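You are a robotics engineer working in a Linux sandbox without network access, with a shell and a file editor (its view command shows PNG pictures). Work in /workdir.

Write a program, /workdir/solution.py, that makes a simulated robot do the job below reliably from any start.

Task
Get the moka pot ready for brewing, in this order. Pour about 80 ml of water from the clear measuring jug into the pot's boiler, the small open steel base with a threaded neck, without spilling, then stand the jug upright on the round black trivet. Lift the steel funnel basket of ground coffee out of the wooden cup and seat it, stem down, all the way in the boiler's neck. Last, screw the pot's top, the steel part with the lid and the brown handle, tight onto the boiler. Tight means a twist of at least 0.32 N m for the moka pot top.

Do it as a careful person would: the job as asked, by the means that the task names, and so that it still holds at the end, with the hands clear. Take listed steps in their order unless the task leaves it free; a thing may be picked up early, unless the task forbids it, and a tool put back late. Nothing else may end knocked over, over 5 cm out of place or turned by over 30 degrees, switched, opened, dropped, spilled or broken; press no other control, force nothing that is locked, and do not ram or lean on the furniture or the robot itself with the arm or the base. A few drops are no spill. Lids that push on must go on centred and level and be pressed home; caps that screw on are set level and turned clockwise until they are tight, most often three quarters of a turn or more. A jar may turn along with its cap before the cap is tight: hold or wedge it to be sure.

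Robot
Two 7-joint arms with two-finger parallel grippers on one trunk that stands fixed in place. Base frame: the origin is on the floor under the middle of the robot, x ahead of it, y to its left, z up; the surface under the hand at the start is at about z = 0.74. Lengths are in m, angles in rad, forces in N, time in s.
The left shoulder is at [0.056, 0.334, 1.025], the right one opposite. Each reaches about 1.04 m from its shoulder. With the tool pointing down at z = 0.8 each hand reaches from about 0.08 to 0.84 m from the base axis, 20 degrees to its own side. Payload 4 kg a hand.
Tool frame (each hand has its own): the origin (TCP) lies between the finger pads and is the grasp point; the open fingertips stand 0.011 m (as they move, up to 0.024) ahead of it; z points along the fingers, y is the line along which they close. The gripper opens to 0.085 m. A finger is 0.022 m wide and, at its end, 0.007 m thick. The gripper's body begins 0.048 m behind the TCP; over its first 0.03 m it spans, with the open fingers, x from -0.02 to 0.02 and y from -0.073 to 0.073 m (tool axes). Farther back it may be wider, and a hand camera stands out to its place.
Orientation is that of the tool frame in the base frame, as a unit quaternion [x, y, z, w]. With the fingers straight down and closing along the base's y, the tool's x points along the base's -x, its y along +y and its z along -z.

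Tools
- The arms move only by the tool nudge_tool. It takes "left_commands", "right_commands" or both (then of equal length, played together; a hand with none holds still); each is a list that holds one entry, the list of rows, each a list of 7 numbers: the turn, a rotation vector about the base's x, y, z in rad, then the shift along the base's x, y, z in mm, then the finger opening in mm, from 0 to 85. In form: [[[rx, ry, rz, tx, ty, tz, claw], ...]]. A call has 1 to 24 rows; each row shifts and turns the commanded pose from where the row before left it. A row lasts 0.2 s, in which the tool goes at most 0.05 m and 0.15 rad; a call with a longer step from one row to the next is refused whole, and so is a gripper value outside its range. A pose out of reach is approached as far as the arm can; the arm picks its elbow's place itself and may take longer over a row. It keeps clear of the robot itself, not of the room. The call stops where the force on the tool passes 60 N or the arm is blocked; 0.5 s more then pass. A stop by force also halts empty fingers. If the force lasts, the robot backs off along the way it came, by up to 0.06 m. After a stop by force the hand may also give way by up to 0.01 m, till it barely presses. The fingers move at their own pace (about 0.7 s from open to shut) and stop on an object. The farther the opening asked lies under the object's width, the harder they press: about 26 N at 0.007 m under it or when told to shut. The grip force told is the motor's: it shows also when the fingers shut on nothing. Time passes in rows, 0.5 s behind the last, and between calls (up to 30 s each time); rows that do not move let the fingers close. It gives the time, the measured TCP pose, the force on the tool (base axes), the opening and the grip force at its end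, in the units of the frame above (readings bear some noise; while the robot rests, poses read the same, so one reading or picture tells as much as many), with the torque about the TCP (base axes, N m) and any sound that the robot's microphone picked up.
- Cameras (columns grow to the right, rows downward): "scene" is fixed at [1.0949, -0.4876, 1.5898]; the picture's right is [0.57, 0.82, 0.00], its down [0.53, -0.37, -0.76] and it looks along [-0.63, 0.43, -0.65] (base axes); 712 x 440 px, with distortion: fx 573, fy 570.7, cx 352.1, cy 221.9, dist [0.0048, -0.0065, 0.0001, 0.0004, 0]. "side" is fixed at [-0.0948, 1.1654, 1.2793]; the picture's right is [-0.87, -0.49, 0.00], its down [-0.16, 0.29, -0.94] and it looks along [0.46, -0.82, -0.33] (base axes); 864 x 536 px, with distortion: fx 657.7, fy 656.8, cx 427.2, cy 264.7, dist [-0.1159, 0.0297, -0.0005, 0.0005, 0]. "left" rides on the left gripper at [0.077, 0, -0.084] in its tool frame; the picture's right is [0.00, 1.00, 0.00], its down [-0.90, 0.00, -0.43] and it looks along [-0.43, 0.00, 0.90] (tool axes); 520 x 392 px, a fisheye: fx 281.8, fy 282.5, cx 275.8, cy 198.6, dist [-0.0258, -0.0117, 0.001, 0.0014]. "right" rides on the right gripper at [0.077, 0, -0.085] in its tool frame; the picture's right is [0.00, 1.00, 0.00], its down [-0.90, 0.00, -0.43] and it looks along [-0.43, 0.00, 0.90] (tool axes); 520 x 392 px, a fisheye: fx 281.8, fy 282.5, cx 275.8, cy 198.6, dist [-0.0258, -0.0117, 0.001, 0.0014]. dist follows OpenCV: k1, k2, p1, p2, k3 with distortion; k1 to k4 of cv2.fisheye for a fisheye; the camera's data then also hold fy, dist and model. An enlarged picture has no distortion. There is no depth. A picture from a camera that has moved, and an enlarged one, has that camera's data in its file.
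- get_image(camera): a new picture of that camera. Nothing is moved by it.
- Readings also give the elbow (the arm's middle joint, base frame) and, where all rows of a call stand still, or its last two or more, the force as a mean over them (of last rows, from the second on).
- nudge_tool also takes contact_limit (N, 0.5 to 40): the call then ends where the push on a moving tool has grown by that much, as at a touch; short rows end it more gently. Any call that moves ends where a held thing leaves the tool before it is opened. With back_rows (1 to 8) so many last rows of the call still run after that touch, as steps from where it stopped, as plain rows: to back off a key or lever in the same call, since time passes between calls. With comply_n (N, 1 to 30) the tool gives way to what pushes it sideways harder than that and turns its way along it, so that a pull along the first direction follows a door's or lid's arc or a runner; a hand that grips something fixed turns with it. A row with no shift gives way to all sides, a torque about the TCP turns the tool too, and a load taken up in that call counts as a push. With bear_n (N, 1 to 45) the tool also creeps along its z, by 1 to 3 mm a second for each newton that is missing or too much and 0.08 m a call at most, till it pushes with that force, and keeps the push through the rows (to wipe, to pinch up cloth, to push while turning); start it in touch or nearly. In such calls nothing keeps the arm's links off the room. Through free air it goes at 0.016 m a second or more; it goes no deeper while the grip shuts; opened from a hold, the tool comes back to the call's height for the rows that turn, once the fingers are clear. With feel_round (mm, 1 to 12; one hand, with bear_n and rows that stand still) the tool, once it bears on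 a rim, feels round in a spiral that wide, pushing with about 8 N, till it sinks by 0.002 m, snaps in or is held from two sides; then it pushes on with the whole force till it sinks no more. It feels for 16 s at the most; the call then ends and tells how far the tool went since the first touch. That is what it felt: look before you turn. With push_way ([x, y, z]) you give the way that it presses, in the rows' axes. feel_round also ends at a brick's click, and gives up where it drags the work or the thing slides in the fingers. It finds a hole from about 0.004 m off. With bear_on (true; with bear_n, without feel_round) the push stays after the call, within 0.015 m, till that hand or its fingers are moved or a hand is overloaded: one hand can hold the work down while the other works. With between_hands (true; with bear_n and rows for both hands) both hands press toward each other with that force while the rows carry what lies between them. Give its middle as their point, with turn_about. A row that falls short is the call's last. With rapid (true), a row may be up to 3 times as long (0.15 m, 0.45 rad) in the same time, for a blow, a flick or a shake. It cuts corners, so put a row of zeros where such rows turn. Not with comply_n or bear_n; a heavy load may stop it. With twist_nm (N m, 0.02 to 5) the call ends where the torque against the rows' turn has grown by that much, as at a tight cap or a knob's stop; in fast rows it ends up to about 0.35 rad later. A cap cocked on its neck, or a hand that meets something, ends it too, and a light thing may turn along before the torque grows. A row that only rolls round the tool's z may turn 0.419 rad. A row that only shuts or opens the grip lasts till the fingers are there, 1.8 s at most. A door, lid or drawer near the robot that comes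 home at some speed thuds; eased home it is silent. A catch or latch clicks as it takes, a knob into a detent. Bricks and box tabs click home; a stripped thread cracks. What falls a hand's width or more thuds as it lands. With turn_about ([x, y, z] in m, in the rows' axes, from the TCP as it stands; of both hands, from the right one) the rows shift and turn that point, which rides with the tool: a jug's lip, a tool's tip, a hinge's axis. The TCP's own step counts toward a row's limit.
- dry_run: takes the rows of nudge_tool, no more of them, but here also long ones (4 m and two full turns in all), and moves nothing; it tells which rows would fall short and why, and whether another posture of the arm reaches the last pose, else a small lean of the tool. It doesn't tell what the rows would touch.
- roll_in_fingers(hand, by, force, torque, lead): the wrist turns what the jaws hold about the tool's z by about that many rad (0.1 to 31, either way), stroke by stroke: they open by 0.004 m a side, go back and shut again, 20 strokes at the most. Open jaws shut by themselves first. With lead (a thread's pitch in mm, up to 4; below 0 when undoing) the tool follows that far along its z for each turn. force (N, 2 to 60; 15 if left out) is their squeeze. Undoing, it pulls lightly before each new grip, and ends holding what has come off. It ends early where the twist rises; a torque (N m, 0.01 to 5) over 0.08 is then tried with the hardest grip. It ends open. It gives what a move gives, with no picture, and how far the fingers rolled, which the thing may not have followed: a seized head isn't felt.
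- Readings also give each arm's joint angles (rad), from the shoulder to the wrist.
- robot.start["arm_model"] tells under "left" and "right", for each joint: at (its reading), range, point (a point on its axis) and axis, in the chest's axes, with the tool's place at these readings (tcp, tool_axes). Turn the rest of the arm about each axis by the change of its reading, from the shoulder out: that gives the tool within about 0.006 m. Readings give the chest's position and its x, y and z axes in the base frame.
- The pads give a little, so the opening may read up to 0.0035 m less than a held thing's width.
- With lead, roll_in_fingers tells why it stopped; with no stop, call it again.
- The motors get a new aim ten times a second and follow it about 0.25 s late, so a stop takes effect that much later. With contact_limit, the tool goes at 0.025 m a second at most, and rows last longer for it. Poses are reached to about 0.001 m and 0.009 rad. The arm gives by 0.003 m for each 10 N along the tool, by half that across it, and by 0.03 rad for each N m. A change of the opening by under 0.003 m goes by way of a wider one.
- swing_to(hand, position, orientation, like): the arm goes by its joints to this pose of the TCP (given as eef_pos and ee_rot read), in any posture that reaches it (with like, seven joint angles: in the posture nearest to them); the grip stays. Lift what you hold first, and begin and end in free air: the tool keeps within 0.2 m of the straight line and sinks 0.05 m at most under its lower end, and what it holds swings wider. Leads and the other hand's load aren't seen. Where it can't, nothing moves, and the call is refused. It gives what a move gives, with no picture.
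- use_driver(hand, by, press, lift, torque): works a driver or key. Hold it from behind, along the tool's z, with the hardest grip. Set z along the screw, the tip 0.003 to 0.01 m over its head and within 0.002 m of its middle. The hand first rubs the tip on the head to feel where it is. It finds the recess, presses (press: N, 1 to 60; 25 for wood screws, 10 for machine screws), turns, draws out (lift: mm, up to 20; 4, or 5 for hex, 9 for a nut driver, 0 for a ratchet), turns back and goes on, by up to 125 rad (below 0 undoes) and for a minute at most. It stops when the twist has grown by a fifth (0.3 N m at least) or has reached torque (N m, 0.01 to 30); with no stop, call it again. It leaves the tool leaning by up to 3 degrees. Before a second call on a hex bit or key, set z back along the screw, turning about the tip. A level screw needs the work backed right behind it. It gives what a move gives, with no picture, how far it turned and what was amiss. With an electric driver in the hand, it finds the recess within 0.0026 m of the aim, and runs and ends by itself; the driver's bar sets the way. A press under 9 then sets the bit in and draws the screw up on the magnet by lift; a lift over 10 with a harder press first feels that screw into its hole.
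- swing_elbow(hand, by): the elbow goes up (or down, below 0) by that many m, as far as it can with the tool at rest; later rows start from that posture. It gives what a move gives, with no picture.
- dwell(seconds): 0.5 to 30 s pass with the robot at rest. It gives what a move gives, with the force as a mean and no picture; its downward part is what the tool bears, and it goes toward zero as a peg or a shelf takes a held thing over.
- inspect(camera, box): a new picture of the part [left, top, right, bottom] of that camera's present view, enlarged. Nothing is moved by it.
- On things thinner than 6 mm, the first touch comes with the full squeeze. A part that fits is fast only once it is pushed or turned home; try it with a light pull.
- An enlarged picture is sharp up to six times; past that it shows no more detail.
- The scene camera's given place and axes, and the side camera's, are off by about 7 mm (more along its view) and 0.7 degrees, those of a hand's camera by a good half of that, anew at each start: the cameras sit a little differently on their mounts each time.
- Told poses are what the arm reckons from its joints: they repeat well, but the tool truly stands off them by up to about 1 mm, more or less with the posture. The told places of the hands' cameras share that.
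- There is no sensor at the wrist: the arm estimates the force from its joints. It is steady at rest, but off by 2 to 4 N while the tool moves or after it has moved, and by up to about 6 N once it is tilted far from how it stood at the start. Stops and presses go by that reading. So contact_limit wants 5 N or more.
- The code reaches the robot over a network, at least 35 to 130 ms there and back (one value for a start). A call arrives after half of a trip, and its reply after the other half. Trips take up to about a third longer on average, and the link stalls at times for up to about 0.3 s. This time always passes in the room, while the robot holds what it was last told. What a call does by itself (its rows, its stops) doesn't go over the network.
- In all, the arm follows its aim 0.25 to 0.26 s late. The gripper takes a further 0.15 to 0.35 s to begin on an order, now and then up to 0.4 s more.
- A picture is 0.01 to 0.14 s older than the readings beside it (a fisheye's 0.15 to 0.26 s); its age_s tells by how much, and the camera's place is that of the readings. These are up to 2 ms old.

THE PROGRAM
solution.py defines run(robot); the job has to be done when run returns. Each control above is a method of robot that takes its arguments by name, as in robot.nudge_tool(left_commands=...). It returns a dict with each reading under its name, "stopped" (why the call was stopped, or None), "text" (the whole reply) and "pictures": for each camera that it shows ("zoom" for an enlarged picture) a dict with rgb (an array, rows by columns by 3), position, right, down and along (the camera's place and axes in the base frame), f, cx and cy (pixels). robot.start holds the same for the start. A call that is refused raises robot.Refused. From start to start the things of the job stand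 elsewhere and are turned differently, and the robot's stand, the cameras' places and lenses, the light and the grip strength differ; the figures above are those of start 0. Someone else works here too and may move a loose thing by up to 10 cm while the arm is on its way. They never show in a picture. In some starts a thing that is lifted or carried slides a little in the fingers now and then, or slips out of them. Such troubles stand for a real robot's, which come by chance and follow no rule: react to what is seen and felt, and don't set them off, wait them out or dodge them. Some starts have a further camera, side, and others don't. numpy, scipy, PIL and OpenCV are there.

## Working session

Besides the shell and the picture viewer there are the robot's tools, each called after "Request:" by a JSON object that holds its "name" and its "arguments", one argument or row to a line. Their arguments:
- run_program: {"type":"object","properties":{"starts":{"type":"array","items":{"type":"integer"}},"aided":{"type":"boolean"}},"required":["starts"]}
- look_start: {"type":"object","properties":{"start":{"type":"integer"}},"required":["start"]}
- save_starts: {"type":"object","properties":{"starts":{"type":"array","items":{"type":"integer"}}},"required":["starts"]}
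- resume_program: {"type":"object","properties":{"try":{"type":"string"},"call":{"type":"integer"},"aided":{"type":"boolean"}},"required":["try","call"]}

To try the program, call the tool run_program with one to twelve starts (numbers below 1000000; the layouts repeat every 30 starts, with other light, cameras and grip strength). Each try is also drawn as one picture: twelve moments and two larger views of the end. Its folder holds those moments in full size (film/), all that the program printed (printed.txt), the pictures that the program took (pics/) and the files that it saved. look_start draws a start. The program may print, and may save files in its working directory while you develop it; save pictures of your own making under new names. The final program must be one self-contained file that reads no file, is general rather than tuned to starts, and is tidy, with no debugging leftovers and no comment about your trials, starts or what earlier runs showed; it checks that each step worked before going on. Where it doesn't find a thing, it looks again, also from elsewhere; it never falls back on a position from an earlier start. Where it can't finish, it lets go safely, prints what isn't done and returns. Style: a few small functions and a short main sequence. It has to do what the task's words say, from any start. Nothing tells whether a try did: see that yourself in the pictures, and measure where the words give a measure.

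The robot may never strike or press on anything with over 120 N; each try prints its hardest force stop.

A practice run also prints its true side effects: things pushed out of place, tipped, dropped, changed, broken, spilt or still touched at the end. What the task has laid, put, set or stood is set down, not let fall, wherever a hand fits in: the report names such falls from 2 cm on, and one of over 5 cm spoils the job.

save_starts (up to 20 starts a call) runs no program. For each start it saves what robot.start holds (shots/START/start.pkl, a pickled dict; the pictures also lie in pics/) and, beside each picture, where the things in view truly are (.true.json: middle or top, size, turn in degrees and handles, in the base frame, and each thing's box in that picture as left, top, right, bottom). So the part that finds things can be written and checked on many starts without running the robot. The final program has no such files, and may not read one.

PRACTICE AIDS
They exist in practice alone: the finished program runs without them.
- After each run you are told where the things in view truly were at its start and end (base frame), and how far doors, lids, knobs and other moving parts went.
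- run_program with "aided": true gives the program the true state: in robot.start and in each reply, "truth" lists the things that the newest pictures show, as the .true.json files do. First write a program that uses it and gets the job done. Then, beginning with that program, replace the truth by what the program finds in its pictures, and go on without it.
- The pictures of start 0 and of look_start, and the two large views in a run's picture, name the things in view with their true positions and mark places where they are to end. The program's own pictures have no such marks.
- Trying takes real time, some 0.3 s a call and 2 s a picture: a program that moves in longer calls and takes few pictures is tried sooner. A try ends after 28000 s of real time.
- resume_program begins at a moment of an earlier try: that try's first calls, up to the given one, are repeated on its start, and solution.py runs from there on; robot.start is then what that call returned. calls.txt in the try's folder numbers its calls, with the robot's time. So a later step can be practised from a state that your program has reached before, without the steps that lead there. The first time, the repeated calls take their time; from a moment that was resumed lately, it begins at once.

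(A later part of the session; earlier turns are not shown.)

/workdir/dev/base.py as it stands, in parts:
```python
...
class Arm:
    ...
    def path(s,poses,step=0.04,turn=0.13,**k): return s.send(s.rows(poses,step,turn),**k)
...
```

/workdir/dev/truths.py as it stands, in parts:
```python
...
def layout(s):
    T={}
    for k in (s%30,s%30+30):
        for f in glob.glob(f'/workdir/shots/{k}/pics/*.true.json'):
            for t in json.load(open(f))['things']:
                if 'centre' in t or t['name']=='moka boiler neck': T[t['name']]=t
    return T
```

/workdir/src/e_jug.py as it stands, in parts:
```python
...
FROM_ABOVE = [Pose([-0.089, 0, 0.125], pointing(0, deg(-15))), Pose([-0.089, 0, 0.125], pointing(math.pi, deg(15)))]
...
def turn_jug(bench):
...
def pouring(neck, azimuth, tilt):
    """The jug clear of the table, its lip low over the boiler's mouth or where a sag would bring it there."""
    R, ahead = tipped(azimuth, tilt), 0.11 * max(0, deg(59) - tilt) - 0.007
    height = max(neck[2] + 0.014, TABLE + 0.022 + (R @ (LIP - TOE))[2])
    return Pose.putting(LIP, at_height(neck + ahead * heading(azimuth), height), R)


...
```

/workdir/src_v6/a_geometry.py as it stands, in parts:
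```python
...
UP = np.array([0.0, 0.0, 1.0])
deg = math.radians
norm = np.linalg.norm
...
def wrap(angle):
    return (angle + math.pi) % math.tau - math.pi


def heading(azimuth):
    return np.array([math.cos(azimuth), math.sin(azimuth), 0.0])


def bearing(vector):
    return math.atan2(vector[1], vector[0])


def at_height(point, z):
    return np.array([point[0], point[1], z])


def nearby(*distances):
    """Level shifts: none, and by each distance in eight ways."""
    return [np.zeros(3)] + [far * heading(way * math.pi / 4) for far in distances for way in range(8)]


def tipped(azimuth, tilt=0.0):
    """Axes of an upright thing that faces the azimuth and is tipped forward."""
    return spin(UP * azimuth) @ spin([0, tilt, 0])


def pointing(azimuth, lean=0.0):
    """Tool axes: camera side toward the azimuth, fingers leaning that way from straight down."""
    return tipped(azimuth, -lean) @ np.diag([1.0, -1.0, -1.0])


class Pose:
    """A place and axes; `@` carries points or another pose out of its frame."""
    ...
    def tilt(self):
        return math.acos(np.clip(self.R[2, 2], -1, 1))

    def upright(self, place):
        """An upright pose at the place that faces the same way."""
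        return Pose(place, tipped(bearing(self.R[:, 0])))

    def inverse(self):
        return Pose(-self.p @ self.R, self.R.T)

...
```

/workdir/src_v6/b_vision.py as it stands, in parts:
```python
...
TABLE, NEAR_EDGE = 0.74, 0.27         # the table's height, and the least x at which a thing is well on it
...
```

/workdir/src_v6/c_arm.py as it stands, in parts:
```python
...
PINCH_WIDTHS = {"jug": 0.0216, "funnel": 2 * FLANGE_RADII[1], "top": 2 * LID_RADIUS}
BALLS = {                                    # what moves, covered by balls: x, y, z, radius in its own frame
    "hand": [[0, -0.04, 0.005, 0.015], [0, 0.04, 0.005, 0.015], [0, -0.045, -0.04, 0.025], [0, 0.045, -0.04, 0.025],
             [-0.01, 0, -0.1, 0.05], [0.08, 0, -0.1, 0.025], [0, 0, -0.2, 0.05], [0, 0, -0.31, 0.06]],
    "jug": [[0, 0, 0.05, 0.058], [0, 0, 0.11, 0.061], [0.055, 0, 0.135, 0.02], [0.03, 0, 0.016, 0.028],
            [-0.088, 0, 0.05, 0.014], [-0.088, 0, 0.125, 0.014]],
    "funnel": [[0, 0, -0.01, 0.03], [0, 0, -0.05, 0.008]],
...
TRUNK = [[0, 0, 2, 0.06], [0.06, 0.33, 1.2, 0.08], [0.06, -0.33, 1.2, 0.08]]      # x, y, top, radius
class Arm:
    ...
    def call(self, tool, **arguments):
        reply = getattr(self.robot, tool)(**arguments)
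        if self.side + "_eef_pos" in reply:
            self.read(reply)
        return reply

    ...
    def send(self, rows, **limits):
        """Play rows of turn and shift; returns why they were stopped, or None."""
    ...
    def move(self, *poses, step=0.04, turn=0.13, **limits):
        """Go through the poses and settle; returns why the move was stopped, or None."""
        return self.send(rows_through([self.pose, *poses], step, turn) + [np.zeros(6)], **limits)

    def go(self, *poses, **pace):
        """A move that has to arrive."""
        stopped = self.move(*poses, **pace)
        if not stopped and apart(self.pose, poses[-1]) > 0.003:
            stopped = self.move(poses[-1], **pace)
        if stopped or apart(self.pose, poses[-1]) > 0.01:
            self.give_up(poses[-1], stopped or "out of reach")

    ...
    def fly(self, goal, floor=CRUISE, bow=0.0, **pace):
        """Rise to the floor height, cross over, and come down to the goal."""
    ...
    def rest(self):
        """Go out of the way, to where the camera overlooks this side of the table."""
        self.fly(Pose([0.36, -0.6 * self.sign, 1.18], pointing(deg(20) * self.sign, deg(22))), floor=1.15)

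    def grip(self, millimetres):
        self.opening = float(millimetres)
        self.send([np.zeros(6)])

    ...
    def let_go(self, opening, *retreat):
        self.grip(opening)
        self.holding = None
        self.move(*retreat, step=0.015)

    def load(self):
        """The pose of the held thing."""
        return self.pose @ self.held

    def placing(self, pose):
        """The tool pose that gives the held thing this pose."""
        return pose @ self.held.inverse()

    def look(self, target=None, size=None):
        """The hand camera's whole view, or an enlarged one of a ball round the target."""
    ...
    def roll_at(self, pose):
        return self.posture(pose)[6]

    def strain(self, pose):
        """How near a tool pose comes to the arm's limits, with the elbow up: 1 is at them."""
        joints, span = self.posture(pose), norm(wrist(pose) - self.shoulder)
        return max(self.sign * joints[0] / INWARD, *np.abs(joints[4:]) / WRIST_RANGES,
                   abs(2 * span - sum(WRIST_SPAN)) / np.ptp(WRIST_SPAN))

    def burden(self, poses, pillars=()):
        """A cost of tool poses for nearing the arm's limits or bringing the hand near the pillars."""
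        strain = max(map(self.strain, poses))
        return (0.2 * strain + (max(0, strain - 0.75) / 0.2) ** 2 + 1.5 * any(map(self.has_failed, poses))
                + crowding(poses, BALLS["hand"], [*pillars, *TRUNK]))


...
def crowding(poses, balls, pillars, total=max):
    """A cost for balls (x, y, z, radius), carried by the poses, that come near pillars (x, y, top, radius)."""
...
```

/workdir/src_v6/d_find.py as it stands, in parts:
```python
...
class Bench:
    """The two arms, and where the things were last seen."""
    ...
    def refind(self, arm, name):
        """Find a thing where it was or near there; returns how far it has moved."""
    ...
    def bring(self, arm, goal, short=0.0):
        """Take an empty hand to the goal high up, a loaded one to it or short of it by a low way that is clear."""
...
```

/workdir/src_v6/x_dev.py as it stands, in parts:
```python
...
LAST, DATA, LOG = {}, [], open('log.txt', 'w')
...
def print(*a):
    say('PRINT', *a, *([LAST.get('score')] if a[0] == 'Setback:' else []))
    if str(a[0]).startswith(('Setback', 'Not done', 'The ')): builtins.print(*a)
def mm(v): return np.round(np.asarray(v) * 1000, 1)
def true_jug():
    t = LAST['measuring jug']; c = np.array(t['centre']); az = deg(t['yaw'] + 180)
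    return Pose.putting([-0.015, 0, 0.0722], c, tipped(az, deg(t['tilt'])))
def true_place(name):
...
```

```bash
cd /workdir && cat src/x_dev.py build.sh dev/with.sh dev/k1.py dev/brief.sh; tail -70 runs/053_start326/solution.py; ls dev
```

```text
# ---------------------------------------------------------------- dev helpers
import pickle, sys, builtins, traceback, time
np.set_printoptions(precision=4, suppress=True, linewidth=200)
LAST, DATA, LOG = {}, [], open('log.txt', 'w')
T0 = time.time()
def say(*a): builtins.print(f"[{LAST.get('n')}]", *a, file=LOG, flush=True)
def print(*a):
    say('PRINT', *a, *([LAST.get('score')] if a[0] == 'Setback:' else []))
    if str(a[0]).startswith(('Setback', 'Not done', 'The ')): builtins.print(*a)
def mm(v): return np.round(np.asarray(v) * 1000, 1)
def true_jug():
    t = LAST['measuring jug']; c = np.array(t['centre']); az = deg(t['yaw'] + 180)
    return Pose.putting([-0.015, 0, 0.0722], c, tipped(az, deg(t['tilt'])))
def true_place(name):
    try:
        if name == 'jug': return true_jug().p
        if name == 'boiler': return at_height(LAST['moka boiler neck']['top'], 0.8015)
        if name == 'trivet': return at_height(LAST['trivet']['centre'], 0.754)
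        if name == 'top': t = LAST['moka pot top']; return np.array(t['centre']) + 0.019 * heading(deg(t['yaw'])) + UP * 0.045
        if name == 'funnel': return np.array(LAST['coffee funnel basket']['centre']) + [0.005, 0.003, 0.028]
        if name == 'jar': return at_height(LAST['jar lid']['centre'], 0.871)
    except KeyError: return np.full(3, np.nan)
TRUE_NAMES = {'jug': ('measuring jug',), 'funnel': ('coffee funnel basket',), 'top': ('moka pot top',)}
_call = Arm.call
def _logged(self, tool, **a):
    t0 = time.time()
    o = _call(self, tool, **a); LAST['n'] = LAST.get('n', 0) + 1
    LAST['clock'] = o.get('clock', LAST.get('clock'))
    spent = LAST.setdefault('spent', {}); spent[tool] = np.add(spent.get(tool, 0), [1, time.time() - t0])
    b = LAST['bench']
    if self.side + '_joint angles' in o: LAST['joints' + self.side] = np.array(o[self.side + '_joint angles'])
    for arm in (b.left, b.right):
        for n in TRUE_NAMES.get(arm.holding, ()): LAST.setdefault('touched', set()).add(n)
    for t in o.get('truth', []):
        if 'centre' in t or t['name'] == 'moka boiler neck':
            old = LAST.get(t['name'])
            if old and t['name'] not in ('moka pot lid', 'lid') and 'centre' in t and norm(np.subtract(old['centre'], t['centre'])) > 0.006 and t['name'] not in LAST.get('touched', ()): say('MOVED', t['name'], old['centre'], old.get('yaw'), t['centre'], t.get('yaw'), t.get('tilt'))
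            LAST[t['name']] = t; LAST.get('touched', set()).discard(t['name'])
    if o.get('stopped'): say('  ! STOPPED', self.side, tool, o['stopped'].split(';')[0].replace('the force on the tool changed by as much as was asked', 'touch'))
    if 'bear_n' in a and b.screwer: say('twist', round(b.turned, 1), mm(self.pose.p - b.places['boiler'].p), self.force.round(0), round(self.roll, 1), self.width, round(self.torque[2], 2))
    elif self.holding in ('top', 'funnel') and ('bear_n' in a or 'contact_limit' in a or o.get('stopped')): say('  at', mm(self.load().p - b.places['boiler'].p), self.force.round(0), self.torque.round(2), self.width)
    extra = [l for l in o['text'].split('\n') if not l.startswith(('left', 'right', 'chest', 'clock', 'stops so', 'stopped'))]
    if extra and extra != ['every row is in reach'] and tool not in ('inspect', 'get_image', 'swing_elbow'): say('  >', str(extra)[:200])
    if tool in ('inspect', 'get_image'):
        st = [f.name for f in traceback.extract_stack()[:-2] if f.name not in ('_w', '_logged', '<listcomp>')][-3:]
        pic = dict(list(o['pictures'].values())[0]); pic['rgb'] = cv2.imencode('.png', pic['rgb'])[1]
        DATA.append(dict(n=LAST['n'], tag=st, side=self.side, tool=(self.pose.p, self.pose.R), mount=(self.mount.p, self.mount.R), held=(self.held.p.copy(), self.held.R), picture=pic, truth={k: v for k, v in LAST.items() if isinstance(v, dict) and 'name' in v}))
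    return o
Arm.call = _logged
def spy(owner, name, after, before=None):
    f = owner[name] if isinstance(owner, dict) else getattr(owner, name)
    def _w(*a, **k):
        if before: before(*a)
        r = f(*a, **k)
        try: after(r, *a)
        except Exception as e: say('spy failed', name, repr(e))
        return r
    owner.__setitem__(name, _w) if isinstance(owner, dict) else setattr(owner, name, _w)
G = globals()
spy(G, 'fit', lambda r, *a: (LAST.__setitem__('score', (LAST.get('score', [])[-2:] + [round(float(r[1]), 2)])), LAST.__setitem__('fit', r[0])))
spy(Bench, '__init__', lambda r, b, *a: LAST.__setitem__('bench', b))
spy(Bench, 'confirm', lambda r, b, arm, name, place: say('confirm', arm.side[0], name, r, LAST.pop('score', None), 'err', mm((b.places[name].p if r else place) - true_place(name)), round(math.degrees(bearing(b.places[name].R[:, 0]))) if r else '', np.round((b.places[name].p if r else place)[:2], 3)))
spy(Bench, 'make_sure', lambda r, b, arm, name, *a: say('sure', name, LAST.pop('score')[-1], mm(LAST['fit'].p - b.places[name].p)))
spy(G, 'true_mount', lambda r, *a: say('mount', mm(r[0].p), Rotation.from_matrix(r[0].R).as_rotvec(degrees=True).round(2), mm(r[1])))
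def _keep(arm, *a): LAST['held'] = (arm.held.p.copy(), arm.held.R.copy())
def _same(arm): return 'same' if np.allclose(arm.held.p, LAST['held'][0]) else 'NEW'
def _jug(r, arm, *a):
    j = LAST['fit']; r = (arm.pose.inverse() @ j).inverse(); d = r @ FROM_BEHIND.inverse()
    say('jug in hand', _same(arm), len(a), LAST.pop('score', [0])[-1 - len(a):], 'sag', round(-Rotation.from_matrix(d.R).as_rotvec(degrees=True)[1], 1), mm(r.p - FROM_BEHIND.p), 'tilt', round(math.degrees(math.acos(j.R[2, 2])), 1), *(('true', LAST['measuring jug']['tilt'], 'lip err', mm(j @ LIP - true_jug() @ LIP), 'used', mm(arm.load() @ LIP - true_jug() @ LIP)) if 'measuring jug' in LAST else ()))
spy(G, 'see_held_jug', _jug, _keep)
spy(G, 'millilitres', lambda r, *a: say('  ml', round(r, 1), LAST.pop('score', [0])[-1], 't', LAST['clock']))
def _funnel(r, arm):
    f = arm.load(); r = arm.held; t = LAST.get('coffee funnel basket')
    say('funnel in hand', LAST.pop('score', [0])[-1], mm(r.p), r.R[:, 2].round(3), 'tilt', round(math.degrees(math.acos(f.R[2, 2])), 1), *(('true', t['tilt'], 'err', mm(f @ [0, 0, -0.029] - t['centre'])) if t else ()))
spy(G, 'see_held_funnel', _funnel)
spy(G, 'sink_funnel', lambda r, arm, neck: say('SINK', r, 'aim', mm((neck - LAST['bench'].places['boiler'].p) @ tipped(bearing(arm.pose.R[:, 2])))[:2], 'is', mm((arm.load().p - neck) @ tipped(bearing(arm.pose.R[:, 2]))), 'tilt', (arm.load().R[:, 2] @ tipped(bearing(arm.pose.R[:, 2])) * 57.3)[:2].round(1)))
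def _top(r, arm):
    t = LAST.get('moka pot top')
    say('top in hand', _same(arm), LAST.pop('score', [0])[-1], mm(arm.pose.inverse() @ (LAST['fit'] @ LID_SEEN).p), 'in-hand tilt', round(180 - math.degrees((arm.pose.inverse() @ LAST['fit'] @ LID_SEEN).tilt()), 1), 'w', arm.width, *(('true tilt', t['tilt'], 'err', mm(arm.load().p - true_place('top'))) if t else ()))
spy(G, 'see_held_top', _top, _keep)
spy(G, 'see_funnel', lambda r, arm, e: arm.holding or say('seated?', LAST.pop('score')[-1], mm(r.p - e.p), round(math.degrees(r.tilt()), 1), LAST.get('coffee funnel basket', {}).get('centre'), LAST.get('coffee funnel basket', {}).get('tilt')))
spy(Arm, 'fly', lambda r, arm, goal, *a: say('carry' if arm.holding else 'fly', arm.side[0], np.round(a, 3), goal.p.round(3), 'strain', round(arm.strain(goal), 2), arm.posture(goal).round(1), (LAST['joints' + arm.side] * np.resize([arm.sign, 1], 7)).round(1), 't', LAST['clock']))
spy(G, 'lip_grasp', lambda r, b, cup: say('LYING', LAST['score'], cup.p, round(math.degrees(bearing(cup.R[:, 0]))), 'way', round(math.degrees(bearing(r.R[:, 2]))), 'lean', round(180 - math.degrees(r.tilt()))))
spy(Arm, 'swing', lambda r, arm, *a: r or say('SWING REFUSED'))
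spy(G, 'attempt', lambda r, *a: say('==== step', r, 'clock', LAST.get('clock'), 'wall', round(time.time() - T0)))
_run = run
def run(robot):
    try: _run(robot)
    except Exception:
        say(traceback.format_exc()); builtins.print('CRASH', traceback.format_exc()[-300:])
    finally:
        say('spent', LAST.get('spent'), 'cpu', time.process_time())
        pickle.dump(DATA, open('data.pkl', 'wb'))
#!/bin/sh
cd /workdir; cat src/a_geometry.py src/b_vision.py src/c_arm.py src/d_find.py src/e_jug.py src/f_pot.py > solution.py
[ "$1" = final ] || cat src/x_dev.py >> solution.py
python -m pyflakes solution.py 2>/dev/null; python -m py_compile solution.py
#!/bin/sh
# with.sh <<EOF extra code : the dev build with extra code behind it
cd /workdir; ./build.sh; cat >> solution.py; python -m py_compile solution.py
from plans import *
import itertools
def clutter(s):
    T=layout(s); return [[*t['centre'][:2],t['foot_top_z'][1],max(t['size'][:2])/2] for n,t in T.items() if 'centre' in t and n in ('tall tumbler','steel milk jug','espresso cup')]
for s in range(30):
    b=bench_for(s); b.places['boiler'].p[2]=TABLE+BOILER_HEIGHT; neck=b.places['boiler'].p; line=f'{s:2d}'
    if 'trivet' not in b.places: b.places['trivet']=Pose([0.4,0.45,0.754])
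    for arm,side in ((b.right,1),(b.right,-1),(b.left,1),(b.left,-1)):
        arm.wrist_flipped=True
        H=Pose([-0.096,-0.004*side,0.108],pointing(side*math.pi/2,deg(90)))
        def best(f,items): 
            c=[f(*i) for i in items]; k=int(np.argmin(c)); return c[k],items[k]
        A=np.radians(np.arange(-180,180,10)); jug=b.places['jug']; P=b.pillars('jug','trivet')+clutter(s)
        def pick(a,sh,p=jug.p,P=P):
            j=Pose(p+sh,tipped(a)); hv=rocked(j,deg(30))+0.025*UP
            return arm.burden([j@H@Pose([0,0,-0.05]),j@H,hv@H],P)+crowding([j,hv],BALLS['jug'],P)+6*norm(sh)
        c1,(a1,sh)=best(pick,[(a,sh) for a in A for sh in nearby(0.05)])
        P2=b.pillars('jug','boiler')+clutter(s)
        def pour(a):
            js=[waiting(neck,a)+0.04*heading(a),*(pouring(neck,a,deg(t)) for t in (44,66))]
            return arm.burden([j@H for j in js],P2)+crowding(js,BALLS['jug'],P2+TRUNK)
        c2,(a2,)=best(pour,[(a,) for a in A])
        c3,(a3,)=best(lambda a:pick(a,np.zeros(3),b.places['trivet'].p,P),[(a,) for a in A])
        line+=f' | {arm.side[0]}{side:+d} {c1:4.1f}@{math.degrees(a1):4.0f} {c2:4.1f}@{math.degrees(a2):4.0f} {c3:4.1f}@{math.degrees(a3):4.0f}'
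    print(line)
#!/bin/sh
# brief.sh RUN : the telling lines of the logs
for d in runs/$1*; do echo "== $d"; grep -v "ml 0.0\|hand same\|\] fly\|] twist\|STOPPED.*as much as was asked\|spent\|${2:-@@@}" $d/log.txt | sed 's/stopped in row.*far along[^[]*//' | cut -c1-140; grep "twist" $d/log.txt | awk '{printf "%s:%s ", $3, $NF} END {print ""}'; done
        r = f(*a, **k)
        try: after(r, *a)
        except Exception as e: say('spy failed', name, repr(e))
        return r
    owner.__setitem__(name, _w) if isinstance(owner, dict) else setattr(owner, name, _w)
G = globals()
spy(G, 'fit', lambda r, *a: (LAST.__setitem__('score', (LAST.get('score', [])[-2:] + [round(float(r[1]), 2)])), LAST.__setitem__('fit', r[0])))
spy(Bench, '__init__', lambda r, b, *a: LAST.__setitem__('bench', b))
spy(Bench, 'confirm', lambda r, b, arm, name, place: say('confirm', arm.side[0], name, r, LAST.pop('score', None), 'err', mm((b.places[name].p if r else place) - true_place(name)), round(math.degrees(bearing(b.places[name].R[:, 0]))) if r else '', np.round((b.places[name].p if r else place)[:2], 3)))
spy(Bench, 'make_sure', lambda r, b, arm, name, *a: say('sure', name, LAST.pop('score')[-1], mm(LAST['fit'].p - b.places[name].p)))
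spy(G, 'true_mount', lambda r, *a: say('mount', mm(r[0].p), Rotation.from_matrix(r[0].R).as_rotvec(degrees=True).round(2), mm(r[1])))
def _keep(arm, *a): LAST['held'] = (arm.held.p.copy(), arm.held.R.copy())
def _same(arm): return 'same' if np.allclose(arm.held.p, LAST['held'][0]) else 'NEW'
def _jug(r, arm, *a):
    j = LAST['fit']; r = (arm.pose.inverse() @ j).inverse(); d = r @ FROM_BEHIND.inverse()
    say('jug in hand', _same(arm), len(a), LAST.pop('score', [0])[-1 - len(a):], 'sag', round(-Rotation.from_matrix(d.R).as_rotvec(degrees=True)[1], 1), mm(r.p - FROM_BEHIND.p), 'tilt', round(math.degrees(math.acos(j.R[2, 2])), 1), *(('true', LAST['measuring jug']['tilt'], 'lip err', mm(j @ LIP - true_jug() @ LIP), 'used', mm(arm.load() @ LIP - true_jug() @ LIP)) if 'measuring jug' in LAST else ()))
spy(G, 'see_held_jug', _jug, _keep)
spy(G, 'millilitres', lambda r, *a: say('  ml', round(r, 1), LAST.pop('score', [0])[-1], 't', LAST['clock']))
def _funnel(r, arm):
    f = arm.load(); r = arm.held; t = LAST.get('coffee funnel basket')
    say('funnel in hand', LAST.pop('score', [0])[-1], mm(r.p), r.R[:, 2].round(3), 'tilt', round(math.degrees(math.acos(f.R[2, 2])), 1), *(('true', t['tilt'], 'err', mm(f @ [0, 0, -0.029] - t['centre'])) if t else ()))
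spy(G, 'see_held_funnel', _funnel)
spy(G, 'sink_funnel', lambda r, arm, neck: say('SINK', r, 'aim', mm((neck - LAST['bench'].places['boiler'].p) @ tipped(bearing(arm.pose.R[:, 2])))[:2], 'is', mm((arm.load().p - neck) @ tipped(bearing(arm.pose.R[:, 2]))), 'tilt', (arm.load().R[:, 2] @ tipped(bearing(arm.pose.R[:, 2])) * 57.3)[:2].round(1)))
def _top(r, arm):
    t = LAST.get('moka pot top')
    say('top in hand', _same(arm), LAST.pop('score', [0])[-1], mm(arm.pose.inverse() @ (LAST['fit'] @ LID_SEEN).p), 'in-hand tilt', round(180 - math.degrees((arm.pose.inverse() @ LAST['fit'] @ LID_SEEN).tilt()), 1), 'w', arm.width, *(('true tilt', t['tilt'], 'err', mm(arm.load().p - true_place('top'))) if t else ()))
spy(G, 'see_held_top', _top, _keep)
spy(G, 'see_funnel', lambda r, arm, e: arm.holding or say('seated?', LAST.pop('score')[-1], mm(r.p - e.p), round(math.degrees(r.tilt()), 1), LAST.get('coffee funnel basket', {}).get('centre'), LAST.get('coffee funnel basket', {}).get('tilt')))
spy(Arm, 'fly', lambda r, arm, goal, *a: say('carry' if arm.holding else 'fly', arm.side[0], np.round(a, 3), goal.p.round(3), 'strain', round(arm.strain(goal), 2), arm.posture(goal).round(1), (LAST['joints' + arm.side] * np.resize([arm.sign, 1], 7)).round(1), 't', LAST['clock']))
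spy(G, 'lip_grasp', lambda r, b, cup: say('LYING', LAST['score'], cup.p, round(math.degrees(bearing(cup.R[:, 0]))), 'way', round(math.degrees(bearing(r.R[:, 2]))), 'lean', round(180 - math.degrees(r.tilt()))))
spy(Arm, 'swing', lambda r, arm, *a: r or say('SWING REFUSED'))
spy(G, 'attempt', lambda r, *a: say('==== step', r, 'clock', LAST.get('clock'), 'wall', round(time.time() - T0)))
_run = run
def run(robot):
    try: _run(robot)
    except Exception:
        say(traceback.format_exc()); builtins.print('CRASH', traceback.format_exc()[-300:])
    finally:
        say('spent', LAST.get('spent'), 'cpu', time.process_time())
        pickle.dump(DATA, open('data.pkl', 'wb'))

def _refind(b, arm, name):
    arm.look(b.places[name].p + UP * 0.145, 0.1); j = true_jug(); b.places[name] = j.upright(at_height(j.p, TABLE)); return 0.0
Bench.refind = _refind
def _run(robot):
    global FROM_BEHIND
    b = Bench(robot); arm = b.right; b.lost = set()
    for t in robot.start['truth']: LAST[t['name']] = t
    j = true_jug(); b.places = {'jug': j.upright(at_height(j.p, TABLE)), 'top': Pose(true_place('top'))}
    b.left.rest(); arm.opening = 50.0
    turn_jug(b)
    for x, z, lean in ((-0.096, 0.108, 75), (-0.089, 0.128, 75), (-0.089, 0.130, 87), (-0.089, 0.128, 60), (-0.089, 0.121, 75), (-0.089, 0.124, 45)):
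        FROM_BEHIND = hold = Pose([x, 0, z], pointing(0, deg(lean)))
        jug = b.places['jug']
        arm.fly(jug @ Pose([-0.1, 0, 0.24], pointing(0, deg(55))), floor=0.97); b.refind(arm, 'jug'); jug = b.places['jug']
        try:
            arm.go(jug @ (hold + [-0.05, 0, 0.07]), step=0.025)
            arm.go(jug @ (hold + [-0.04, 0, 0]), jug @ hold, step=0.005, contact_limit=12)
        except Setback as e: say('no', e); continue
        arm.shut_on('jug', arm.pose @ hold.inverse())
        arm.go(*map(arm.placing, [rocked(jug, t) for t in np.linspace(0, deg(45), 10)] + [rocked(jug, deg(45)) + 0.025 * UP]), step=0.01, turn=0.05)
        out = []
        for t in (45, 35, 25, 15, 5):
            arm.move(arm.placing(rocked(jug, deg(t)) + 0.025 * UP), step=0.01, turn=0.05)
            arm.send([np.zeros(6)] * 10); arm.look(arm.load() @ (JUG_HEIGHT * UP), 0.09)
            out.append((t, round(math.degrees(arm.load().tilt())), LAST['measuring jug']['tilt']))
        builtins.print((x, z, lean), 'w', arm.width, out, mm((true_jug().inverse() @ arm.pose).p - hold.p), 'grip', LAST.get('grip'))
        arm.held = arm.pose.inverse() @ true_jug()
        arm.move(arm.placing(rocked(jug, deg(30)) + 0.025 * UP), step=0.01, turn=0.05)
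        set_jug_down(b, jug)
base.py
brief.sh
f1.py
f2.py
f3.py
f5.py
f6.py
g1.py
g2.py
geo.py
h1.py
h2.py
h3.py
h4.py
h5.py
inject.py
j1.py
j2.py
j3.py
j4.py
j5.py
j6.py
j7.py
j8.py
j9.py
jugvol.py
k1.py
kin.py
l1.py
log.sh
m1.png
m2.png
mont.py
p2.py
p3.py
p4.py
pic.py
plans.py
plans2.py
probe_head.sh
resume_head.py
show.py
sub.py
summ.py
t1.py
t2.py
t3.py
t4.py
t5.py
truths.py
v1.py
v2.py
v3.py
v4.py
v5.py
v6.py
v7.py
v8.py
with.sh
```

```bash
cd /workdir && cat dev/plans.py dev/inject.py dev/h1.py dev/sub.py; cp -r src src_v7; python - <<'EOF'
import sys; sys.path.insert(0,'dev')
from plans import *
for s in range(30):
    T=layout(s)
    print(s, ' | '.join(f"{n[:9]} {t['centre'][0]:.2f},{t['centre'][1]:.2f}" + (f" {t['yaw']:.0f}" if n=='measuring jug' else '') + (f" h{t['foot_top_z'][1]-0.74:.2f}" if n in ('tall tumbler','steel milk jug','espresso cup') else '') for n,t in T.items() if 'centre' in t and n not in ('moka pot lid','lid','coffee funnel basket','jar lid')))
EOF
```

```text
"""Offline check of the planners on all 30 layouts."""
import sys,pickle,time; sys.path.insert(0,'dev')
exec(''.join(open(f'src/{f}.py').read() for f in 'a_geometry b_vision c_arm d_find e_jug f_pot'.split()))
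from truths import layout
from v1 import true_places
np.set_printoptions(precision=3,suppress=True,linewidth=200)
class R: pass
def bench_for(s):
    r=R(); r.start=pickle.load(open(f'shots/{s}/start.pkl','rb')); b=Bench(r)
    T=layout(s); P,az=true_places(T)
    b.places={k:Pose(v) for k,v in P.items()}; b.places['jug']=Pose(P['jug'],tipped(az)); b.places['top']=Pose(P['top'],tipped(deg(90)))
    return b
if __name__=='__main__':
  for s in range(30):
    b=bench_for(s); t=time.time(); jug=b.places['jug']; line=f'{s:2d} jug {jug.p[:2]} az {math.degrees(bearing(jug.R[:,0])):5.0f} pick {pick_burden(b,jug):6.1f}'
    if pick_burden(b,jug)>1.0:
        hand=plan_turn(b,jug); end=hand[-1]@(jug.inverse()@hand[0]).inverse()
        line+=f' turn->{math.degrees(bearing(end.R[:,0])):4.0f} shift {norm(end.p-jug.p):.2f} cost {b.right.burden(hand,b.pillars("jug")):.1f} strain {max(map(b.right.strain,hand)):.2f} pick {pick_burden(b,end):.1f}'
    else: line+=' '*52
    az,watch=plan_pour(b); neck=b.places['boiler'].p
    hands=[pouring(neck,az,deg(k))@FROM_BEHIND for k in (30,50,70)]
    line+=f' | pour {math.degrees(az):4.0f} {b.right.burden(hands,b.pillars("jug","boiler")):.1f} watch {b.left.burden([watch],b.pillars("jug","boiler")):.1f}'
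    if 'trivet' in b.places:
        j=plan_stand(b,b.places['trivet']); line+=f' | stand {math.degrees(bearing(j.R[:,0])):4.0f} {pick_burden(b,j):.1f} {b.right.burden([waiting(j)@FROM_BEHIND]):.1f} gap {norm((j.p-neck)[:2]):.2f}'
    print(line,f'{time.time()-t:.1f}s')
def _stale(b, arm, name, *a):
    if 'rng' not in LAST:
        LAST['rng'] = np.random.default_rng(int(abs(b.robot.start['pictures']['scene']['position'][0]) * 1e6))
        LAST['todo'] = list(LAST['rng'].choice(['jug', 'funnel', 'top', 'boiler0', 'boiler1', 'boiler2'], 2, replace=False))
    key = name + ({'jug': '0', 'funnel': '1', 'top': '2'}.get(b.right.holding or b.left.holding, '') if name == 'boiler' else '')
    if key in LAST['todo']:
        LAST['todo'].remove(key); shift = LAST['rng'].uniform(0.04, 0.1) * heading(LAST['rng'].uniform(0, math.tau))
        b.places[name] = b.places[name] + shift; say('INJECT', key, mm(shift))
spy(Bench, 'close_in', lambda *a: None, _stale)
import sys,time; sys.path.insert(0,'dev')
exec(''.join(open(f'src/{f}.py').read() for f in 'a_geometry b_vision c_arm d_find'.split()))
from show import load, montage
np.set_printoptions(precision=1,suppress=True,linewidth=200)
def view_of(d): return View(d['picture'],Pose(*d['tool']),Pose(*d['mount']))
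def draw(v,sets):
    im=np.ascontiguousarray(v.picture['rgb']).copy()
    for pts,c in sets:
        for u,w in zip(*v.pixels(pts)): cv2.circle(im,(int(u),int(w)),2,c,-1)
    return im
if __name__=='__main__':
    ims=[]
    for r in ['034_start70']:
        for d in load('runs/'+r):
            if 'top' in d:
                v=view_of(d); t=Pose(*d['top'])
                ims.append((draw(v,[(t@ring(LID_RADIUS),(255,0,0)),(t@ring(0.0092,0.0225,12),(0,255,0))]),str(d['n'])))
    print(ims[0][0].shape); montage([ims[k] for k in (0,3,4,5,6,9)],3,480)
def sub(path, *pairs):
    s=open(path).read()
    for a,b in pairs:
        assert a in s, (path, a)
        s=s.replace(a,b)
    open(path,'w').write(s)
def between(path, a, b):
    s=open(path).read(); i=s.index(a); return s[i:s.index(b,i)]
0 measuring 0.48,-0.36 -166 | moka boil 0.45,0.24 | moka pot  0.63,-0.13 | trivet 0.51,0.44 | steel mea 0.64,-0.33
1 measuring 0.40,-0.37 -100 | moka boil 0.35,-0.20 | moka pot  0.58,-0.18 | steel mea 0.59,-0.38 | teaspoon 0.65,-0.49 | frother s 0.57,-0.61 | battery m 0.57,-0.60 | tall tumb 0.76,-0.36 h0.11 | espresso  0.73,-0.47 h0.06 | steel mil 0.76,-0.60 h0.11
2 measuring 0.44,-0.15 -172 | moka boil 0.54,0.12 | trivet 0.39,0.11 | moka pot  0.63,-0.13 | coffee be 0.83,0.21 | steel mea 0.64,-0.33
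3 measuring 0.35,-0.29 -89 | moka boil 0.39,0.15 | moka pot  0.53,-0.08 | steel mea 0.54,-0.28 | trivet 0.30,0.36 | coffee be 0.73,0.26 | tall tumb 0.71,-0.26 h0.11 | wooden gr 0.74,0.15 | espresso  0.68,-0.37 h0.06 | teaspoon 0.59,-0.39
4 measuring 0.38,-0.15 170 | moka boil 0.32,0.08 | moka pot  0.53,-0.13 | trivet 0.32,0.40 | steel mea 0.54,-0.33 | coffee be 0.73,0.21 | tall tumb 0.71,-0.31 h0.11 | wooden gr 0.74,0.10
5 measuring 0.32,-0.55 177 | moka boil 0.43,0.00 | moka pot  0.53,-0.18 | steel mea 0.54,-0.38 | tall tumb 0.71,-0.36 h0.11 | espresso  0.68,-0.47 h0.06 | teaspoon 0.59,-0.49 | coffee be 0.73,0.16 | wooden gr 0.74,0.05 | trivet 0.36,0.47
6 measuring 0.41,-0.46 -24 | moka boil 0.38,-0.09 | moka pot  0.58,-0.13 | steel mea 0.59,-0.33 | trivet 0.42,0.17 | tall tumb 0.76,-0.31 h0.11 | teaspoon 0.65,-0.44 | espresso  0.73,-0.42 h0.06 | battery m 0.57,-0.55 | frother s 0.57,-0.56
7 measuring 0.38,-0.31 -68 | moka boil 0.32,-0.03 | moka pot  0.58,-0.18 | steel mea 0.59,-0.38 | tall tumb 0.76,-0.36 h0.11 | espresso  0.73,-0.47 h0.06 | teaspoon 0.65,-0.49
8 measuring 0.37,-0.21 141 | moka boil 0.31,-0.04 | moka pot  0.53,-0.08 | steel mea 0.54,-0.28 | trivet 0.35,0.29
9 measuring 0.35,-0.18 147 | moka boil 0.36,-0.01 | trivet 0.40,0.21 | moka pot  0.58,-0.18 | coffee be 0.78,0.16 | steel mea 0.59,-0.38 | tall tumb 0.76,-0.36 h0.11 | espresso  0.73,-0.47 h0.06
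10 measuring 0.35,-0.40 47 | moka boil 0.27,-0.08 | moka pot  0.53,-0.18 | steel mea 0.54,-0.38 | tall tumb 0.71,-0.36 h0.11 | coffee be 0.73,0.16 | wooden gr 0.74,0.05 | espresso  0.68,-0.47 h0.06 | teaspoon 0.59,-0.49
11 measuring 0.37,-0.13 150 | moka boil 0.32,0.10 | moka pot  0.58,-0.13 | trivet 0.42,0.47 | coffee be 0.78,0.21 | steel mea 0.59,-0.33 | wooden gr 0.79,0.10
12 measuring 0.47,-0.38 -175 | moka boil 0.36,0.10 | trivet 0.45,0.37 | moka pot  0.63,-0.13 | coffee be 0.83,0.21 | steel mea 0.64,-0.33
13 measuring 0.49,-0.46 -54 | moka boil 0.40,0.04 | trivet 0.46,0.21 | moka pot  0.63,-0.08 | steel mea 0.64,-0.28 | coffee be 0.83,0.26
14 measuring 0.38,-0.28 -65 | moka boil 0.39,0.10 | moka pot  0.58,-0.08 | steel mea 0.59,-0.28 | tall tumb 0.76,-0.26 h0.11
15 measuring 0.45,-0.45 25 | moka boil 0.38,-0.08 | steel mea 0.64,-0.33 | moka pot  0.63,-0.13 | trivet 0.41,0.23 | frother s 0.62,-0.56 | battery m 0.62,-0.55 | teaspoon 0.69,-0.44 | tall tumb 0.81,-0.31 h0.11 | espresso  0.78,-0.42 h0.06
16 measuring 0.46,-0.33 178 | moka boil 0.54,0.06 | moka pot  0.63,-0.13 | trivet 0.58,0.42 | steel mea 0.64,-0.33
17 measuring 0.40,-0.26 -7 | moka boil 0.43,-0.11 | moka pot  0.58,-0.18 | steel mea 0.59,-0.38
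18 measuring 0.33,-0.37 77 | moka boil 0.31,-0.15 | trivet 0.34,0.20 | moka pot  0.58,-0.18 | steel mea 0.59,-0.38 | coffee be 0.78,0.16
19 measuring 0.38,-0.48 129 | moka boil 0.41,-0.05 | trivet 0.36,0.27 | moka pot  0.58,-0.18 | steel mea 0.59,-0.38 | coffee be 0.78,0.16 | wooden gr 0.79,0.05 | tall tumb 0.76,-0.36 h0.11
20 measuring 0.41,-0.28 -10 | moka boil 0.42,-0.01 | moka pot  0.58,-0.13 | steel mea 0.59,-0.33 | trivet 0.35,0.45 | coffee be 0.78,0.21
21 measuring 0.36,-0.31 8 | moka boil 0.37,-0.06 | moka pot  0.58,-0.18 | trivet 0.43,0.33
22 measuring 0.38,-0.39 44 | moka boil 0.34,0.20 | trivet 0.44,0.46 | moka pot  0.58,-0.08 | coffee be 0.78,0.26
23 measuring 0.46,-0.44 -80 | moka boil 0.39,0.04 | trivet 0.48,0.33 | moka pot  0.63,-0.13 | coffee be 0.83,0.21 | steel mea 0.64,-0.33
24 measuring 0.36,-0.20 160 | moka boil 0.44,0.15 | trivet 0.42,0.33 | moka pot  0.58,-0.13 | coffee be 0.78,0.21 | steel mea 0.59,-0.33
25 measuring 0.39,-0.46 -22 | moka boil 0.44,-0.11 | moka pot  0.58,-0.18 | steel mea 0.59,-0.38 | trivet 0.44,0.15 | tall tumb 0.76,-0.36 h0.11 | teaspoon 0.65,-0.49 | espresso  0.73,-0.47 h0.06 | battery m 0.57,-0.60 | frother s 0.57,-0.61
26 measuring 0.39,-0.36 177 | moka boil 0.30,0.10 | moka pot  0.53,-0.08 | steel mea 0.54,-0.28 | tall tumb 0.71,-0.26 h0.11 | trivet 0.40,0.48 | espresso  0.68,-0.37 h0.06 | teaspoon 0.59,-0.39
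27 measuring 0.43,-0.35 43 | moka boil 0.39,-0.10 | trivet 0.43,0.20 | coffee be 0.78,0.26 | steel mea 0.59,-0.28 | moka pot  0.58,-0.08 | wooden gr 0.79,0.15 | frother s 0.57,-0.51 | battery m 0.57,-0.50 | teaspoon 0.65,-0.39 | tall tumb 0.76,-0.26 h0.11
28 measuring 0.41,-0.45 -141 | moka boil 0.42,0.18 | trivet 0.41,0.44 | moka pot  0.58,-0.13
29 measuring 0.43,-0.22 22 | moka boil 0.37,0.20 | moka pot  0.63,-0.08
```

View /workdir/start0/pics/000_scene.png

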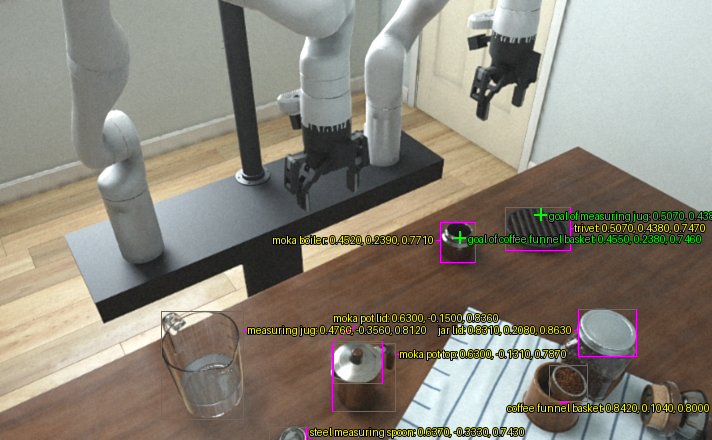

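```bash
cd /workdir && dev/with.sh <<'EOF'

HOOK = Pose([-0.096, -0.004, 0.114], pointing(math.pi / 2, math.pi / 2))
PINCH_WIDTHS['jug'] = 0.007
def pick_burden(bench, jug):
    arm = bench.right; arm.wrist_flipped = True
    P = bench.pillars("jug", "trivet")
    c = arm.burden([jug @ HOOK @ Pose(-0.05 * UP), jug @ HOOK, (jug + 0.03 * UP) @ HOOK], P) + crowding([jug], BALLS["jug"], P)
    arm.wrist_flipped = False
    return c
def plan_turn(bench, jug):
    arm, pillars, facing, plans = bench.right, bench.pillars("jug"), bearing(jug.R[:, 0]), []
    goals = [(azimuth, shift) for azimuth in np.radians(np.arange(-60, 50, 10)) for shift in nearby(0.05)]
    costs = [pick_burden(bench, Pose(jug.p + shift, tipped(azimuth))) + 6 * norm(shift) for azimuth, shift in goals]
    for index in np.argsort(costs)[:12]:
        azimuth, shift = goals[index]
        short = wrap(azimuth - facing)
        for angle in (short, short - math.copysign(math.tau, short)):
            jugs = [Pose(jug.p + shift * min(1, 2 * u), tipped(facing + angle * u)) for u in np.linspace(0, 1, 17)]
            for hold in FROM_ABOVE:
                hand = [pose @ hold for pose in jugs]
                jump = np.abs(np.diff([arm.roll_at(pose) for pose in hand])).max()
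                plans.append((costs[index] + arm.burden(hand, pillars) + 0.1 * abs(angle) + 100 * (jump > 1)
                              + crowding(jugs[2:], BALLS["jug"], pillars), hand))
    return min(plans, key=lambda plan: plan[0])[1]
def _refind(b, arm, name):
    arm.look(b.places[name].p + UP * 0.145, 0.1); j = true_jug(); b.places[name] = j.upright(at_height(j.p, TABLE)); return 0.0
Bench.refind = _refind
def _run(robot):
    b = Bench(robot); arm = b.right; b.lost = set()
    for t in robot.start['truth']: LAST[t['name']] = t
    j = true_jug(); b.places = {'jug': j.upright(at_height(j.p, TABLE)), 'top': Pose(true_place('top')), 'boiler': Pose(true_place('boiler'))}
    b.left.rest(); arm.opening = 50.0
    PINCH_WIDTHS['jug'] = 0.0216
    if pick_burden(b, b.places['jug']) > 0.7: turn_jug(b)
    PINCH_WIDTHS['jug'] = 0.007
    arm.wrist_flipped = True; arm.opening = 24.0
    jug = b.places['jug']
    arm.fly(jug @ Pose([-0.04, -0.12, 0.24], pointing(math.pi / 2, deg(60))), floor=0.97); b.refind(arm, 'jug'); jug = b.places['jug']
    arm.look()
    arm.go(jug @ (HOOK + [-0.002, -0.07, 0.06]), step=0.025)
    arm.go(jug @ (HOOK + [-0.002, -0.05, 0]), step=0.025); arm.look()
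    arm.go(jug @ (HOOK + [-0.002, 0, 0]), step=0.005, contact_limit=12); arm.look(); arm.call('get_image', camera='scene')
    arm.go(jug @ HOOK)
    arm.grip(0); f0 = arm.force.copy(); t0 = arm.torque.copy()
    arm.holding, arm.held = 'jug', HOOK.inverse()
    def tell(tag):
        arm.look(); t = LAST['measuring jug']; want = arm.load() @ [-0.015, 0, 0.0722]
        builtins.print(tag, 'w', arm.width, 'tilt', round(math.degrees(arm.load().tilt()), 1), t['tilt'], 'yaw', round(math.degrees(bearing(arm.load().R[:, 0]))), round((t['yaw'] + 360) % 360 - 180), 'off', mm((np.array(t['centre']) - want) @ arm.load().R), (arm.force - f0).round(1), (arm.torque - t0).round(2), 'strain', round(arm.strain(arm.pose), 2))
    tell('shut')
    arm.go(arm.pose + UP * 0.03, step=0.006); arm.send([np.zeros(6)] * 5); tell('lift'); arm.call('get_image', camera='scene')
    neck, P = b.places['boiler'].p, b.pillars('jug', 'boiler')
    def wait(a): return Pose(at_height(neck - 0.15 * heading(a), TABLE + 0.03), tipped(a))
    def cost(a):
        js = [wait(a), *(pouring(neck, a, deg(t)) for t in (44, 66))]
        return arm.burden([j @ HOOK for j in js], P) + crowding(js, BALLS['jug'], P + TRUNK)
    a = min(np.radians(np.arange(-60, 120, 10)), key=cost); builtins.print('azimuth', round(math.degrees(a)), cost(a))
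    for k in range(2):
        b.bring(arm, arm.placing(wait(a))); tell('wait')
        arm.move(*[arm.placing(pouring(neck, a, deg(t))) for t in (30, 44, 55)], step=0.012, turn=0.05); tell('55'); k or arm.call('get_image', camera='scene')
        arm.move(*[arm.placing(pouring(neck, a, deg(t))) for t in (44, 30)], arm.placing(wait(a)), step=0.012, turn=0.05); tell('back')
        b.bring(arm, arm.placing(jug + 0.03 * UP)); tell('home')
    arm.move(arm.placing(jug + -0.01 * UP), step=0.002, contact_limit=10); tell('down')
    arm.move(arm.pose + UP * 0.002)
    arm.let_go(24, arm.pose @ Pose(-0.06 * UP)); tell('left')
EOF
```

```text
(no output)
```

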